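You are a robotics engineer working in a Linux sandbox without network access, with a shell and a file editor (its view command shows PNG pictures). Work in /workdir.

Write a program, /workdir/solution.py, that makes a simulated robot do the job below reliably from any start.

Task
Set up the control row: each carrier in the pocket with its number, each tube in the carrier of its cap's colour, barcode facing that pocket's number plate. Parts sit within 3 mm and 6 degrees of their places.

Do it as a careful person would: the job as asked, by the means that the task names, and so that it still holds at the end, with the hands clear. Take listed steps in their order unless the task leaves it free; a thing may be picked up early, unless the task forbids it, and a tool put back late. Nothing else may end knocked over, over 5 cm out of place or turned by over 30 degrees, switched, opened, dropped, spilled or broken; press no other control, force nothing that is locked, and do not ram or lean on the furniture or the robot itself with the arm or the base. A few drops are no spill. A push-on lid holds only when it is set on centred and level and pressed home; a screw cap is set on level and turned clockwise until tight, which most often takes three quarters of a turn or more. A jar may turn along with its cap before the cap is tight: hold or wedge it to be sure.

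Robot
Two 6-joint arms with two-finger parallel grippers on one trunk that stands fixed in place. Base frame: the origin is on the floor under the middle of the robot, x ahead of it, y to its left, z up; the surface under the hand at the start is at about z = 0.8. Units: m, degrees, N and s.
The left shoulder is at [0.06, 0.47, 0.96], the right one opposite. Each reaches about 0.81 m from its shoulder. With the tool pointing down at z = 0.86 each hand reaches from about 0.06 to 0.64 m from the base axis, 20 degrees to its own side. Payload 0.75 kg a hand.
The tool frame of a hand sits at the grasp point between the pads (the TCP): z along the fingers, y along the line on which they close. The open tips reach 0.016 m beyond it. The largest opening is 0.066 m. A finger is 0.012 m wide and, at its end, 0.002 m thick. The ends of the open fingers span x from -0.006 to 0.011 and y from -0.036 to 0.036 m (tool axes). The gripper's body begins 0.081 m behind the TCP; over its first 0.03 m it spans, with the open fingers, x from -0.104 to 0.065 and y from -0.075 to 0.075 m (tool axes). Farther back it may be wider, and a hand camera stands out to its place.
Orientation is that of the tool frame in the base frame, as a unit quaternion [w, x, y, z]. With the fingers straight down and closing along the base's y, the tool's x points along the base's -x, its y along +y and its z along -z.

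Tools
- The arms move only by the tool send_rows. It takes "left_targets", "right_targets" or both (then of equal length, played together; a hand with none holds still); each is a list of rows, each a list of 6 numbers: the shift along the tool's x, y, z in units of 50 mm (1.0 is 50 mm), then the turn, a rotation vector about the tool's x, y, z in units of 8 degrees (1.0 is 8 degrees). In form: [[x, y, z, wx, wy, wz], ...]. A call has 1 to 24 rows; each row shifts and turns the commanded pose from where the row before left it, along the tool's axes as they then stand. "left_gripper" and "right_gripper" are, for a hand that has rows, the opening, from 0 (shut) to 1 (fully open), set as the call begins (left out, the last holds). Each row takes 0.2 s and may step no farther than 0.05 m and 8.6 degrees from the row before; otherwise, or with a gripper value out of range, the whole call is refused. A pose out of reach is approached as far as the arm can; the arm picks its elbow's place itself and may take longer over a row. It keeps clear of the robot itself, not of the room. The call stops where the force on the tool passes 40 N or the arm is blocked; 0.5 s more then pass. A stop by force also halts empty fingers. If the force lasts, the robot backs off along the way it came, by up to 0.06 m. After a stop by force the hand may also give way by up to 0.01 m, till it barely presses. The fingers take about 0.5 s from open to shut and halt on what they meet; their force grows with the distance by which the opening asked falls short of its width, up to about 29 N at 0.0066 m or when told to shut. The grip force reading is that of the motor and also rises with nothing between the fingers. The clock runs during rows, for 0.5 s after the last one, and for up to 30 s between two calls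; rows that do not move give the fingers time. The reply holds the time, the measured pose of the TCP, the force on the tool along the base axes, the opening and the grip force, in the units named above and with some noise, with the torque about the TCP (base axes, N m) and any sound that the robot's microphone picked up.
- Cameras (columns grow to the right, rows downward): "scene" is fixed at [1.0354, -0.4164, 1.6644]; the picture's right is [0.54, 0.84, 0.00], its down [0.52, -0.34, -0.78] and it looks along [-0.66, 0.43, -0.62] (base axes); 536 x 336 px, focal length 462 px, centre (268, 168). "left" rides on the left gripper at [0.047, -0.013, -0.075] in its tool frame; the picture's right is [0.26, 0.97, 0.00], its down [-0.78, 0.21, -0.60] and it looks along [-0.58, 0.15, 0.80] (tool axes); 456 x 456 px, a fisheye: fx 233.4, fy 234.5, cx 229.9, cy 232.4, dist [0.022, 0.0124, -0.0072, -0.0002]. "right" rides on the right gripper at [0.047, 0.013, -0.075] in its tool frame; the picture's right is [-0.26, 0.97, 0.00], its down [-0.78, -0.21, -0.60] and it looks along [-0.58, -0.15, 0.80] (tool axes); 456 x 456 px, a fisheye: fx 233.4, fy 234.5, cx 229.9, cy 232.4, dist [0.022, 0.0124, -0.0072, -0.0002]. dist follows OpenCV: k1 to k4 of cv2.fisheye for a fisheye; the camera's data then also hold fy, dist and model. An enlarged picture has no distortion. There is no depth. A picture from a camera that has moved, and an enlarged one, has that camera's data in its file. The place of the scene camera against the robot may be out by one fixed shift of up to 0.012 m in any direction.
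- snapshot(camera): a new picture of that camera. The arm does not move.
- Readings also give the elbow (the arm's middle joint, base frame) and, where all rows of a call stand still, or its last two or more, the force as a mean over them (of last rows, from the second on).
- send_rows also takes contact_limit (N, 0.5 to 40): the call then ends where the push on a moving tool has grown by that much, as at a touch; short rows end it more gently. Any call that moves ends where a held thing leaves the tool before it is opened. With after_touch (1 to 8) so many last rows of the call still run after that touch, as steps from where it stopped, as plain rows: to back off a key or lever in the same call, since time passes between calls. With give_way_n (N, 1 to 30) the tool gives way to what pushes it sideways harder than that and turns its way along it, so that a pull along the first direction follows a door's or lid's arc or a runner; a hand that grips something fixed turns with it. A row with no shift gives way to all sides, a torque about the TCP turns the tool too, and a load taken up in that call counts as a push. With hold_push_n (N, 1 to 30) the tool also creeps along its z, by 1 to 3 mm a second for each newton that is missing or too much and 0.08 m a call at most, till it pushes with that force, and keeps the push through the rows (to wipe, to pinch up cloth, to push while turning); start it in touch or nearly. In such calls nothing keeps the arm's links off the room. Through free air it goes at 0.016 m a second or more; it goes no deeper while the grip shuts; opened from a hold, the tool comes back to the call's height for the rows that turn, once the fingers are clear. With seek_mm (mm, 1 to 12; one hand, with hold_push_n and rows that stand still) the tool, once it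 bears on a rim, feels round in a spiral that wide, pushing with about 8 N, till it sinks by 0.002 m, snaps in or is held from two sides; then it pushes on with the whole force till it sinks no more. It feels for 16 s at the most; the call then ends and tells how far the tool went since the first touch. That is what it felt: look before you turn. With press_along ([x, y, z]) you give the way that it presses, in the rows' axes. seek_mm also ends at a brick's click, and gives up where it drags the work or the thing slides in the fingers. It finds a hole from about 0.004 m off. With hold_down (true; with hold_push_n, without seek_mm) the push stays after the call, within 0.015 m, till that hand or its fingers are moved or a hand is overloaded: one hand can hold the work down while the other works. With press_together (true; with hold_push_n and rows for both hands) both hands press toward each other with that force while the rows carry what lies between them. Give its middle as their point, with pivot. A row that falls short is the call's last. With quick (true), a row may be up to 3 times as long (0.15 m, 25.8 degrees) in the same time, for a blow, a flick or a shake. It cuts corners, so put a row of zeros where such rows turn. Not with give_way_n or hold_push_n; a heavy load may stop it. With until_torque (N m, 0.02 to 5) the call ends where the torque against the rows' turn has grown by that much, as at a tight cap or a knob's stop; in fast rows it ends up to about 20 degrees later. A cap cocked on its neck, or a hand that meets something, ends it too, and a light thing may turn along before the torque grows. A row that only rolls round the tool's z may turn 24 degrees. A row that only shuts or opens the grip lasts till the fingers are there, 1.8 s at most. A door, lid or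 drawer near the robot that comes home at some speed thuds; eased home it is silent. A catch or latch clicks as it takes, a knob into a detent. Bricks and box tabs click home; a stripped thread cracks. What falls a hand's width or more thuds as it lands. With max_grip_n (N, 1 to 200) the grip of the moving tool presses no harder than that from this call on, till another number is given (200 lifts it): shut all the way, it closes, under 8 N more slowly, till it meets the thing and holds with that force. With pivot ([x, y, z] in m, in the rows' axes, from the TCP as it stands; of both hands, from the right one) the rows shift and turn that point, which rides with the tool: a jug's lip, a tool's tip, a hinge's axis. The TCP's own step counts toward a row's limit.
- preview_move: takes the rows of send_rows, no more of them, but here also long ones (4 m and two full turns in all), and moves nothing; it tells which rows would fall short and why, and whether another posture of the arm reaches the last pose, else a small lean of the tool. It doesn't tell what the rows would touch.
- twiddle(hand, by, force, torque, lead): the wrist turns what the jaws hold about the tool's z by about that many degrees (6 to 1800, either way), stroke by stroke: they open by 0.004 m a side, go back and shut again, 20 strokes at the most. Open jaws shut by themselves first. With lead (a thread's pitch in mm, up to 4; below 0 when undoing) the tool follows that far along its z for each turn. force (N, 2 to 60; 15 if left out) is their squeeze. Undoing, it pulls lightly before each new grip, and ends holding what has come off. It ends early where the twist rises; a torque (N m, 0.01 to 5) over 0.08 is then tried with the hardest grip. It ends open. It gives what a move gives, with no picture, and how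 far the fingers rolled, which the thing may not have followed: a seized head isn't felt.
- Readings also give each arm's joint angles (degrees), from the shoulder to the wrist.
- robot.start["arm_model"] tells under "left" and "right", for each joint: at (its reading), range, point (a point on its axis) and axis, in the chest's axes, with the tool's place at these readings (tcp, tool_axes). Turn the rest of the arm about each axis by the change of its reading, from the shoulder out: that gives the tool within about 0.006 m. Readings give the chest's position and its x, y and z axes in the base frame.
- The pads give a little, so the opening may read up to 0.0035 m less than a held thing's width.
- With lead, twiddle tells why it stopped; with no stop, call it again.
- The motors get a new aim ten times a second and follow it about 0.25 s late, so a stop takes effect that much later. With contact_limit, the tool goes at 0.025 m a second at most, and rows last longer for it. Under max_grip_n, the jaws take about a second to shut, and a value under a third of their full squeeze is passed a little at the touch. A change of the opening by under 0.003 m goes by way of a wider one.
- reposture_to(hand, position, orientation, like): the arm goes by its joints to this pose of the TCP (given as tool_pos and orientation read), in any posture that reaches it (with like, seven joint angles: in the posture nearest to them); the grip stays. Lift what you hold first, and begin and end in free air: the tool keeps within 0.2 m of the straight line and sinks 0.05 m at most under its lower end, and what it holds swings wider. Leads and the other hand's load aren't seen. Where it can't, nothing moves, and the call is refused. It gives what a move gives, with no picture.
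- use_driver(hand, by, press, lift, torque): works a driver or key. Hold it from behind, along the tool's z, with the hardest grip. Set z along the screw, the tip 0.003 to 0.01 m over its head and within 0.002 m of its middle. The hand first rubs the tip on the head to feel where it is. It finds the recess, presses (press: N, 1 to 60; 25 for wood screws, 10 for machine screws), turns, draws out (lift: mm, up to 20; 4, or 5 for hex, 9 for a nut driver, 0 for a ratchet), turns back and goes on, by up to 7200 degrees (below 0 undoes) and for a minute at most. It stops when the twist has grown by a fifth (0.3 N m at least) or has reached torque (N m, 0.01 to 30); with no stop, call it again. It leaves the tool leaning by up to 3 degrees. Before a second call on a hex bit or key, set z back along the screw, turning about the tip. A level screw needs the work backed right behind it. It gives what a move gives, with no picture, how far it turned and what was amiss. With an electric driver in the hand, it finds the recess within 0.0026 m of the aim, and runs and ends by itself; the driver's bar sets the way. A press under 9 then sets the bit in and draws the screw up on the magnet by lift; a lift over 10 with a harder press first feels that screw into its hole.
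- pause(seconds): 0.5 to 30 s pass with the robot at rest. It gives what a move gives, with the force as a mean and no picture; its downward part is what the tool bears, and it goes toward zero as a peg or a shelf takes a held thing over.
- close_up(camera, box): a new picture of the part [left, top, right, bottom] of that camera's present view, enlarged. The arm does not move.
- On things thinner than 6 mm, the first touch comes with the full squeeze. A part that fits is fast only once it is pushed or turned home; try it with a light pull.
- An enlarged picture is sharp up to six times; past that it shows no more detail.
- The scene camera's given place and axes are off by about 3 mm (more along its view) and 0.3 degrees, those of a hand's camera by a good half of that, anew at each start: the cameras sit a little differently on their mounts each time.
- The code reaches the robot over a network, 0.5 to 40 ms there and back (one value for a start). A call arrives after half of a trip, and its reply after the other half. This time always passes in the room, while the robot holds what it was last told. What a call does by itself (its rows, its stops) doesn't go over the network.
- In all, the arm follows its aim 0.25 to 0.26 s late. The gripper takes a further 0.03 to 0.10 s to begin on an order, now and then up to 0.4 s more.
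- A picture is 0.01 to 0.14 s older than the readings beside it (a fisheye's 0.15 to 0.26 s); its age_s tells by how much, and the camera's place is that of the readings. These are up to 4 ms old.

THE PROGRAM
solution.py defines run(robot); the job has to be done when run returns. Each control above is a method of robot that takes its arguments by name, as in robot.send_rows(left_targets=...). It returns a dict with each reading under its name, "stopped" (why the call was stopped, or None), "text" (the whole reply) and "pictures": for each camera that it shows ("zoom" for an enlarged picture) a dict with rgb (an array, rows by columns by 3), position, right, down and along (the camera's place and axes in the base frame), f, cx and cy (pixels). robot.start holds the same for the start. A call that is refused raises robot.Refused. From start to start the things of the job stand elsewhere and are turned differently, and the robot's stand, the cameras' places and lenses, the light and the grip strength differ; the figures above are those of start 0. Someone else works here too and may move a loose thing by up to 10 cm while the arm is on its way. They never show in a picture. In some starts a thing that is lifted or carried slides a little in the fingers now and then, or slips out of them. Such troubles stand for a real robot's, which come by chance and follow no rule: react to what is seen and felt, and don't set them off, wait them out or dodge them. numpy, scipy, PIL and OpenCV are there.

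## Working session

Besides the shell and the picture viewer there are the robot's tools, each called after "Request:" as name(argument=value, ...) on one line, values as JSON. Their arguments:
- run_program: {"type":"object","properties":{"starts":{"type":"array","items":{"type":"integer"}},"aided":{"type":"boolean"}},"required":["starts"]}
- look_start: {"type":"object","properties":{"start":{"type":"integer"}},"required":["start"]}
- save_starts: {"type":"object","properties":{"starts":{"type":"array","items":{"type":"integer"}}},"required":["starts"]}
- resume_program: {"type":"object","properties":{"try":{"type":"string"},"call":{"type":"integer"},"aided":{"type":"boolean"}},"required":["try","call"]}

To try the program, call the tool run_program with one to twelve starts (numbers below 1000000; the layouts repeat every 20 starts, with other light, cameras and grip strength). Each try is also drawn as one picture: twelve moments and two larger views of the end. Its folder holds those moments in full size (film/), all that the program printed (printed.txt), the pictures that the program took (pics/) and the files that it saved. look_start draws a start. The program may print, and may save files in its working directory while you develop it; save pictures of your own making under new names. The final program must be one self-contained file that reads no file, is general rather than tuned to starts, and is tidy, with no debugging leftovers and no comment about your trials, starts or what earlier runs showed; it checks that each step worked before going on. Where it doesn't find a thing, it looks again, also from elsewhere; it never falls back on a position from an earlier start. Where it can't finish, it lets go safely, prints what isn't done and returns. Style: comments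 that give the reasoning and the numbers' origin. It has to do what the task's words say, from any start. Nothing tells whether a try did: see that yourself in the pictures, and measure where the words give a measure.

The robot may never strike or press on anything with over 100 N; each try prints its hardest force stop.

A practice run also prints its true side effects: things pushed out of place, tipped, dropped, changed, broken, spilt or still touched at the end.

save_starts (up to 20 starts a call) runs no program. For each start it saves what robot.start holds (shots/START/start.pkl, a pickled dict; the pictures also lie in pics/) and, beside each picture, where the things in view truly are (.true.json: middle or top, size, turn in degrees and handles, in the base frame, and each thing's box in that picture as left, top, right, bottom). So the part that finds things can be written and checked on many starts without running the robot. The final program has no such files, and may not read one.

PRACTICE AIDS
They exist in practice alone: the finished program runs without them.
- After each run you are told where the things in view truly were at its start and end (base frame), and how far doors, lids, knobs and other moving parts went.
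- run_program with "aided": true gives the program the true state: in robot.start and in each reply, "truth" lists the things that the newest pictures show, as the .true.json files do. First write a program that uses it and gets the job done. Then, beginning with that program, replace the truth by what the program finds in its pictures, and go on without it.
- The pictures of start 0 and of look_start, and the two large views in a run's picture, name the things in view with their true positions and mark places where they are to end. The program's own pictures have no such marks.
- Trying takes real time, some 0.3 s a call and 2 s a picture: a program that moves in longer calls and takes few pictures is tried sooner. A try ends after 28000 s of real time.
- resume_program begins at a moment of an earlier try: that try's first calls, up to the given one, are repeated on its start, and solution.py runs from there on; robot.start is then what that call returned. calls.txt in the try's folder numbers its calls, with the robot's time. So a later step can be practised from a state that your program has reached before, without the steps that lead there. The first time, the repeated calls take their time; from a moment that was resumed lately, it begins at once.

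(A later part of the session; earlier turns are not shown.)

Request:
run_program(starts=[2016,2017,2018,2019,2020,2021,2022,2023], aided=false)

```text
start 2016: the program ran to its end; ended at 486 s after 398 calls; force stops 0; side effects: none; picture: runs/037_start2016/film.png
truly, at the start (base frame, m): red banded carrier middle [0.461, -0.002, 0.823], turned -84.0 degrees; yellow banded carrier middle [0.581, 0.228, 0.823], turned -94.0 degrees; green banded carrier middle [0.451, 0.256, 0.823], turned 73.0 degrees; blue banded carrier middle [0.348, 0.153, 0.823], turned -7.0 degrees; grey banded carrier middle [0.421, 0.162, 0.823], turned 66.0 degrees; red capped control tube middle [0.405, -0.078, 0.845], turned -40.0 degrees; yellow capped control tube middle [0.405, -0.166, 0.845], turned -125.0 degrees; green capped control tube middle [0.405, -0.034, 0.845], turned -80.0 degrees; blue capped control tube middle [0.405, -0.122, 0.845], turned -155.0 degrees
truly, at the end (base frame, m): red banded carrier middle [0.568, 0.136, 0.828], turned -72.0 degrees; yellow banded carrier middle [0.559, 0.078, 0.828], turned -103.0 degrees; green banded carrier middle [0.556, 0.019, 0.828], turned 69.0 degrees; blue banded carrier middle [0.559, -0.037, 0.828], turned -20.0 degrees; grey banded carrier middle [0.568, -0.095, 0.828], turned 42.0 degrees; red capped control tube middle [0.568, 0.137, 0.863], turned -90.0 degrees; yellow capped control tube middle [0.56, 0.078, 0.863], turned -89.0 degrees; green capped control tube middle [0.556, 0.02, 0.863], turned -91.0 degrees; blue capped control tube middle [0.559, -0.037, 0.863], turned -91.0 degrees; flat-top tube carrier middle [0.659, -0.546, 0.913], turned -65.0 degrees
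truly, parts that move: far left drawer slides from 0 (shut) to 360 (open) mm: 0 at the start, 0 to 0 on the way, 0 at the end; middle left drawer slides from 0 (shut) to 360 (open) mm: 0 at the start, 0 to 0 on the way, 0 at the end
The control row is set up.

start 2017: the program ran to its end; ended at 471 s after 368 calls; force stops 0; side effects: none; picture: runs/037_start2017/film.png
truly, at the start (base frame, m): red banded carrier middle [0.344, 0.071, 0.823], turned 110.0 degrees; yellow banded carrier middle [0.353, 0.143, 0.823], turned -178.0 degrees; green banded carrier middle [0.245, -0.034, 0.823], turned -29.0 degrees; blue banded carrier middle [0.345, -0.033, 0.823], turned 130.0 degrees; grey banded carrier middle [0.465, 0.197, 0.823], turned -154.0 degrees; red capped control tube middle [0.305, -0.128, 0.845], turned -40.0 degrees; yellow capped control tube middle [0.305, -0.216, 0.845], turned -125.0 degrees; green capped control tube middle [0.305, -0.084, 0.845], turned -80.0 degrees; blue capped control tube middle [0.305, -0.172, 0.845], turned -155.0 degrees
truly, at the end (base frame, m): red banded carrier middle [0.468, 0.086, 0.828], turned 116.0 degrees; yellow banded carrier middle [0.459, 0.029, 0.828], turned 174.0 degrees; green banded carrier middle [0.455, -0.029, 0.828], turned -34.0 degrees; blue banded carrier middle [0.459, -0.088, 0.828], turned 146.0 degrees; grey banded carrier middle [0.468, -0.146, 0.828], turned 169.0 degrees; red capped control tube middle [0.468, 0.086, 0.863], turned -92.0 degrees; yellow capped control tube middle [0.459, 0.029, 0.863], turned -90.0 degrees; green capped control tube middle [0.455, -0.029, 0.863], turned -90.0 degrees; blue capped control tube middle [0.46, -0.088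, 0.863], turned -89.0 degrees; flat-top tube carrier middle [0.559, -0.596, 0.913], turned -65.0 degrees; sample tube middle [0.61, -0.589, 0.946], turned -30.0 degrees; funnel-mouth tube carrier middle [0.61, -0.589, 0.913], turned -80.0 degrees
truly, parts that move: far left drawer slides from 0 (shut) to 360 (open) mm: 0 at the start, 0 to 0 on the way, 0 at the end
The control row is set up.

start 2018: the program ran to its end; ended at 519 s after 417 calls; force stops 0; side effects: none; picture: runs/037_start2018/film.png
truly, at the start (base frame, m): red banded carrier middle [0.42, 0.141, 0.823], turned -179.0 degrees; yellow banded carrier middle [0.353, -0.01, 0.823], turned -34.0 degrees; green banded carrier middle [0.444, -0.229, 0.823], turned 67.0 degrees; blue banded carrier middle [0.356, 0.086, 0.823], turned -4.0 degrees; grey banded carrier middle [0.534, 0.175, 0.823], turned 90.0 degrees; red capped control tube middle [0.355, -0.128, 0.845], turned -40.0 degrees; yellow capped control tube middle [0.355, -0.216, 0.845], turned -125.0 degrees; green capped control tube middle [0.355, -0.084, 0.845], turned -80.0 degrees; blue capped control tube middle [0.355, -0.172, 0.845], turned -155.0 degrees; far left drawer middle [0.428, -0.056, 0.626], slid to 0.0 (shut 0.0, open 0.36)
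truly, at the end (base frame, m): red banded carrier middle [0.516, 0.085, 0.828], turned -179.0 degrees; yellow banded carrier middle [0.509, 0.027, 0.828], turned -69.0 degrees; green banded carrier middle [0.506, -0.029, 0.828], turned 74.0 degrees; blue banded carrier middle [0.509, -0.087, 0.828], turned -20.0 degrees; grey banded carrier middle [0.517, -0.146, 0.828], turned 80.0 degrees; red capped control tube middle [0.515, 0.085, 0.863], turned -90.0 degrees; yellow capped control tube middle [0.509, 0.027, 0.863], turned -92.0 degrees; green capped control tube middle [0.506, -0.029, 0.863], turned -90.0 degrees; blue capped control tube middle [0.509, -0.086, 0.863], turned -91.0 degrees; flat-top tube carrier middle [0.609, -0.596, 0.913], turned -65.0 degrees; sample tube middle [0.66, -0.589, 0.946], turned -30.0 degrees; funnel-mouth tube carrier middle [0.66, -0.589, 0.913], turned -80.0 degrees
truly, parts that move: far left drawer slides from 0 (shut) to 360 (open) mm: 0 at the start, 0 to 0 on the way, 0 at the end; middle left drawer slides from 0 (shut) to 360 (open) mm: 0 at the start, 0 to 0 on the way, 0 at the end
Trouble: the yellow carrier is not where it was.
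The control row is set up.

start 2019: the program ran to its end; ended at 577 s after 440 calls; force stops 0; side effects: none; picture: runs/037_start2019/film.png
truly, at the start (base frame, m): red banded carrier middle [0.456, -0.165, 0.823], turned 170.0 degrees; yellow banded carrier middle [0.397, 0.131, 0.823], turned 136.0 degrees; green banded carrier middle [0.518, 0.111, 0.823], turned 5.0 degrees; blue banded carrier middle [0.385, -0.062, 0.823], turned -98.0 degrees; grey banded carrier middle [0.426, 0.059, 0.823], turned 112.0 degrees; red capped control tube middle [0.405, -0.178, 0.845], turned -40.0 degrees; yellow capped control tube middle [0.405, -0.266, 0.845], turned -125.0 degrees; green capped control tube middle [0.405, -0.134, 0.845], turned -80.0 degrees; blue capped control tube middle [0.405, -0.222, 0.845], turned -155.0 degrees
truly, at the end (base frame, m): red banded carrier middle [0.568, 0.037, 0.828], turned -151.0 degrees; yellow banded carrier middle [0.559, -0.022, 0.828], turned 121.0 degrees; green banded carrier middle [0.556, -0.08, 0.828], turned -16.0 degrees; blue banded carrier middle [0.559, -0.139, 0.828], turned -104.0 degrees; grey banded carrier middle [0.568, -0.195, 0.828], turned 97.0 degrees; red capped control tube middle [0.567, 0.037, 0.863], turned -90.0 degrees; yellow capped control tube middle [0.56, -0.022, 0.863], turned -90.0 degrees; green capped control tube middle [0.557, -0.08, 0.863], turned -89.0 degrees; blue capped control tube middle [0.559, -0.138, 0.863], turned -89.0 degrees
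truly, parts that move: far left drawer slides from 0 (shut) to 360 (open) mm: 0 at the start, 0 to 0 on the way, 0 at the end; middle left drawer slides from 0 (shut) to 360 (open) mm: 0 at the start, 0 to 0 on the way, 0 at the end
Trouble: the green carrier is not where it was.
The control row is set up.

start 2020: the program ran to its end; ended at 472 s after 382 calls; force stops 0; side effects: none; picture: runs/037_start2020/film.png
truly, at the start (base frame, m): red banded carrier middle [0.265, 0.175, 0.823], turned -127.0 degrees; yellow banded carrier middle [0.332, 0.175, 0.823], turned 11.0 degrees; green banded carrier middle [0.345, 0.098, 0.823], turned -117.0 degrees; blue banded carrier middle [0.358, 0.021, 0.823], turned 151.0 degrees; grey banded carrier middle [0.436, 0.216, 0.823], turned 11.0 degrees; red capped control tube middle [0.305, -0.078, 0.845], turned -40.0 degrees; yellow capped control tube middle [0.305, -0.166, 0.845], turned -125.0 degrees; green capped control tube middle [0.305, -0.034, 0.845], turned -80.0 degrees; blue capped control tube middle [0.305, -0.122, 0.845], turned -155.0 degrees; far left drawer middle [0.378, -0.006, 0.626], slid to 0.0 (shut 0.0, open 0.36); pack of surface wipes middle [0.37, 0.0, 0.609], turned -93.0 degrees
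truly, at the end (base frame, m): red banded carrier middle [0.467, 0.137, 0.828], turned -117.0 degrees; yellow banded carrier middle [0.459, 0.078, 0.828], turned -1.0 degrees; green banded carrier middle [0.456, 0.019, 0.828], turned -126.0 degrees; blue banded carrier middle [0.459, -0.038, 0.828], turned 171.0 degrees; grey banded carrier middle [0.467, -0.096, 0.828], turned -23.0 degrees; red capped control tube middle [0.468, 0.136, 0.863], turned -89.0 degrees; yellow capped control tube middle [0.459, 0.078, 0.863], turned -87.0 degrees; green capped control tube middle [0.456, 0.019, 0.863], turned -91.0 degrees; blue capped control tube middle [0.46, -0.038, 0.863], turned -92.0 degrees; flat-top tube carrier middle [0.559, -0.546, 0.913], turned -65.0 degrees; sample tube middle [0.61, -0.539, 0.946], turned -30.0 degrees; funnel-mouth tube carrier middle [0.61, -0.539, 0.913], turned -80.0 degrees
truly, parts that move: far left drawer slides from 0 (shut) to 360 (open) mm: 0 at the start, 0 to 0 on the way, 0 at the end; middle left drawer slides from 0 (shut) to 360 (open) mm: 0 at the start, 0 to 0 on the way, 0 at the end
The control row is set up.

start 2021: the program ran to its end; ended at 526 s after 392 calls; force stops 0; side effects: none; picture: runs/037_start2021/film.png
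truly, at the start (base frame, m): red banded carrier middle [0.356, 0.022, 0.823], turned 85.0 degrees; yellow banded carrier middle [0.343, 0.256, 0.823], turned 84.0 degrees; green banded carrier middle [0.361, -0.092, 0.823], turned 119.0 degrees; blue banded carrier middle [0.48, 0.24, 0.823], turned -71.0 degrees; grey banded carrier middle [0.357, 0.192, 0.823], turned -33.0 degrees; red capped control tube middle [0.305, -0.078, 0.845], turned -40.0 degrees; yellow capped control tube middle [0.305, -0.166, 0.845], turned -125.0 degrees; green capped control tube middle [0.305, -0.034, 0.845], turned -80.0 degrees; blue capped control tube middle [0.305, -0.122, 0.845], turned -155.0 degrees; flat-top tube carrier middle [0.559, -0.546, 0.913], turned -65.0 degrees; far left drawer middle [0.378, -0.006, 0.626], slid to 0.0 (shut 0.0, open 0.36); funnel-mouth tube carrier middle [0.61, -0.539, 0.913], turned -80.0 degrees
truly, at the end (base frame, m): red banded carrier middle [0.468, 0.135, 0.828], turned 95.0 degrees; yellow banded carrier middle [0.458, 0.079, 0.828], turned 64.0 degrees; green banded carrier middle [0.456, 0.019, 0.828], turned -172.0 degrees; blue banded carrier middle [0.458, -0.038, 0.828], turned -73.0 degrees; grey banded carrier middle [0.468, -0.096, 0.828], turned -64.0 degrees; red capped control tube middle [0.468, 0.135, 0.863], turned -90.0 degrees; yellow capped control tube middle [0.458, 0.079, 0.863], turned -89.0 degrees; green capped control tube middle [0.457, 0.019, 0.863], turned -91.0 degrees; blue capped control tube middle [0.458, -0.039, 0.863], turned -90.0 degrees; flat-top tube carrier middle [0.559, -0.546, 0.913], turned -65.0 degrees; sample tube middle [0.61, -0.539, 0.946], turned -30.0 degrees; funnel-mouth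 tube carrier middle [0.61, -0.539, 0.913], turned -80.0 degrees
truly, parts that move: far left drawer slides from 0 (shut) to 360 (open) mm: 0 at the start, 0 to 0 on the way, 0 at the end; middle left drawer slides from 0 (shut) to 360 (open) mm: 0 at the start, 0 to 0 on the way, 0 at the end
Trouble: the green carrier hangs askew in the fingers.
The control row is set up.

start 2022: the program ran to its end; ended at 343 s after 303 calls; force stops 0; side effects: none; picture: runs/037_start2022/film.png
truly, at the start (base frame, m): red banded carrier middle [0.321, 0.108, 0.823], turned 48.0 degrees; yellow banded carrier middle [0.381, 0.274, 0.823], turned 130.0 degrees; green banded carrier middle [0.38, 0.196, 0.823], turned 97.0 degrees; blue banded carrier middle [0.512, 0.322, 0.823], turned -157.0 degrees; grey banded carrier middle [0.49, 0.259, 0.823], turned -99.0 degrees; red capped control tube middle [0.355, -0.028, 0.845], turned -40.0 degrees; yellow capped control tube middle [0.355, -0.116, 0.845], turned -125.0 degrees; green capped control tube middle [0.355, 0.016, 0.845], turned -80.0 degrees; blue capped control tube middle [0.355, -0.072, 0.845], turned -155.0 degrees; far left drawer middle [0.428, 0.044, 0.626], slid to 0.0 (shut 0.0, open 0.36)
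truly, at the end (base frame, m): red banded carrier middle [0.516, 0.186, 0.828], turned 64.0 degrees; yellow banded carrier middle [0.509, 0.127, 0.828], turned 105.0 degrees; green banded carrier middle [0.504, 0.069, 0.828], turned 92.0 degrees; blue banded carrier middle [0.508, 0.013, 0.828], turned -176.0 degrees; grey banded carrier middle [0.516, -0.046, 0.828], turned -103.0 degrees; red capped control tube middle [0.516, 0.185, 0.863], turned -90.0 degrees; yellow capped control tube middle [0.509, 0.127, 0.863], turned -88.0 degrees; green capped control tube middle [0.504, 0.07, 0.863], turned -91.0 degrees; blue capped control tube middle [0.508, 0.012, 0.863], turned -90.0 degrees; flat-top tube carrier middle [0.609, -0.496, 0.913], turned -65.0 degrees; sample tube middle [0.66, -0.489, 0.946], turned -30.0 degrees; funnel-mouth tube carrier middle [0.66, -0.489, 0.913], turned -80.0 degrees
truly, parts that move: far left drawer slides from 0 (shut) to 360 (open) mm: 0 at the start, 0 to 0 on the way, 0 at the end; middle left drawer slides from 0 (shut) to 360 (open) mm: 0 at the start, 0 to 0 on the way, 0 at the end
The control row is set up.

start 2023: the program ran to its end; ended at 371 s after 309 calls; force stops 0; side effects: none; picture: runs/037_start2023/film.png
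truly, at the start (base frame, m): red banded carrier middle [0.339, 0.081, 0.823], turned -82.0 degrees; yellow banded carrier middle [0.458, 0.236, 0.823], turned 101.0 degrees; green banded carrier middle [0.38, 0.236, 0.823], turned 71.0 degrees; blue banded carrier middle [0.359, 0.009, 0.823], turned 42.0 degrees; grey banded carrier middle [0.39, -0.144, 0.823], turned -9.0 degrees; red capped control tube middle [0.305, -0.078, 0.845], turned -40.0 degrees; yellow capped control tube middle [0.305, -0.166, 0.845], turned -125.0 degrees; green capped control tube middle [0.305, -0.034, 0.845], turned -80.0 degrees; blue capped control tube middle [0.305, -0.122, 0.845], turned -155.0 degrees
truly, at the end (base frame, m): red banded carrier middle [0.468, 0.135, 0.828], turned -74.0 degrees; yellow banded carrier middle [0.459, 0.078, 0.828], turned 78.0 degrees; green banded carrier middle [0.456, 0.019, 0.828], turned 66.0 degrees; blue banded carrier middle [0.459, -0.037, 0.828], turned -3.0 degrees; grey banded carrier middle [0.468, -0.096, 0.828], turned -30.0 degrees; red capped control tube middle [0.468, 0.135, 0.863], turned -90.0 degrees; yellow capped control tube middle [0.459, 0.078, 0.863], turned -89.0 degrees; green capped control tube middle [0.456, 0.019, 0.863], turned -90.0 degrees; blue capped control tube middle [0.459, -0.037, 0.863], turned -91.0 degrees; flat-top tube carrier middle [0.559, -0.546, 0.913], turned -65.0 degrees; sample tube middle [0.61, -0.539, 0.946], turned -30.0 degrees; funnel-mouth tube carrier middle [0.61, -0.539, 0.913], turned -80.0 degrees
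truly, parts that move: middle left drawer slides from 0 (shut) to 360 (open) mm: 0 at the start, 0 to 0 on the way, 0 at the end; far left drawer slides from 0 (shut) to 360 (open) mm: 0 at the start, 0 to 0 on the way, 0 at the end
The control row is set up.
```

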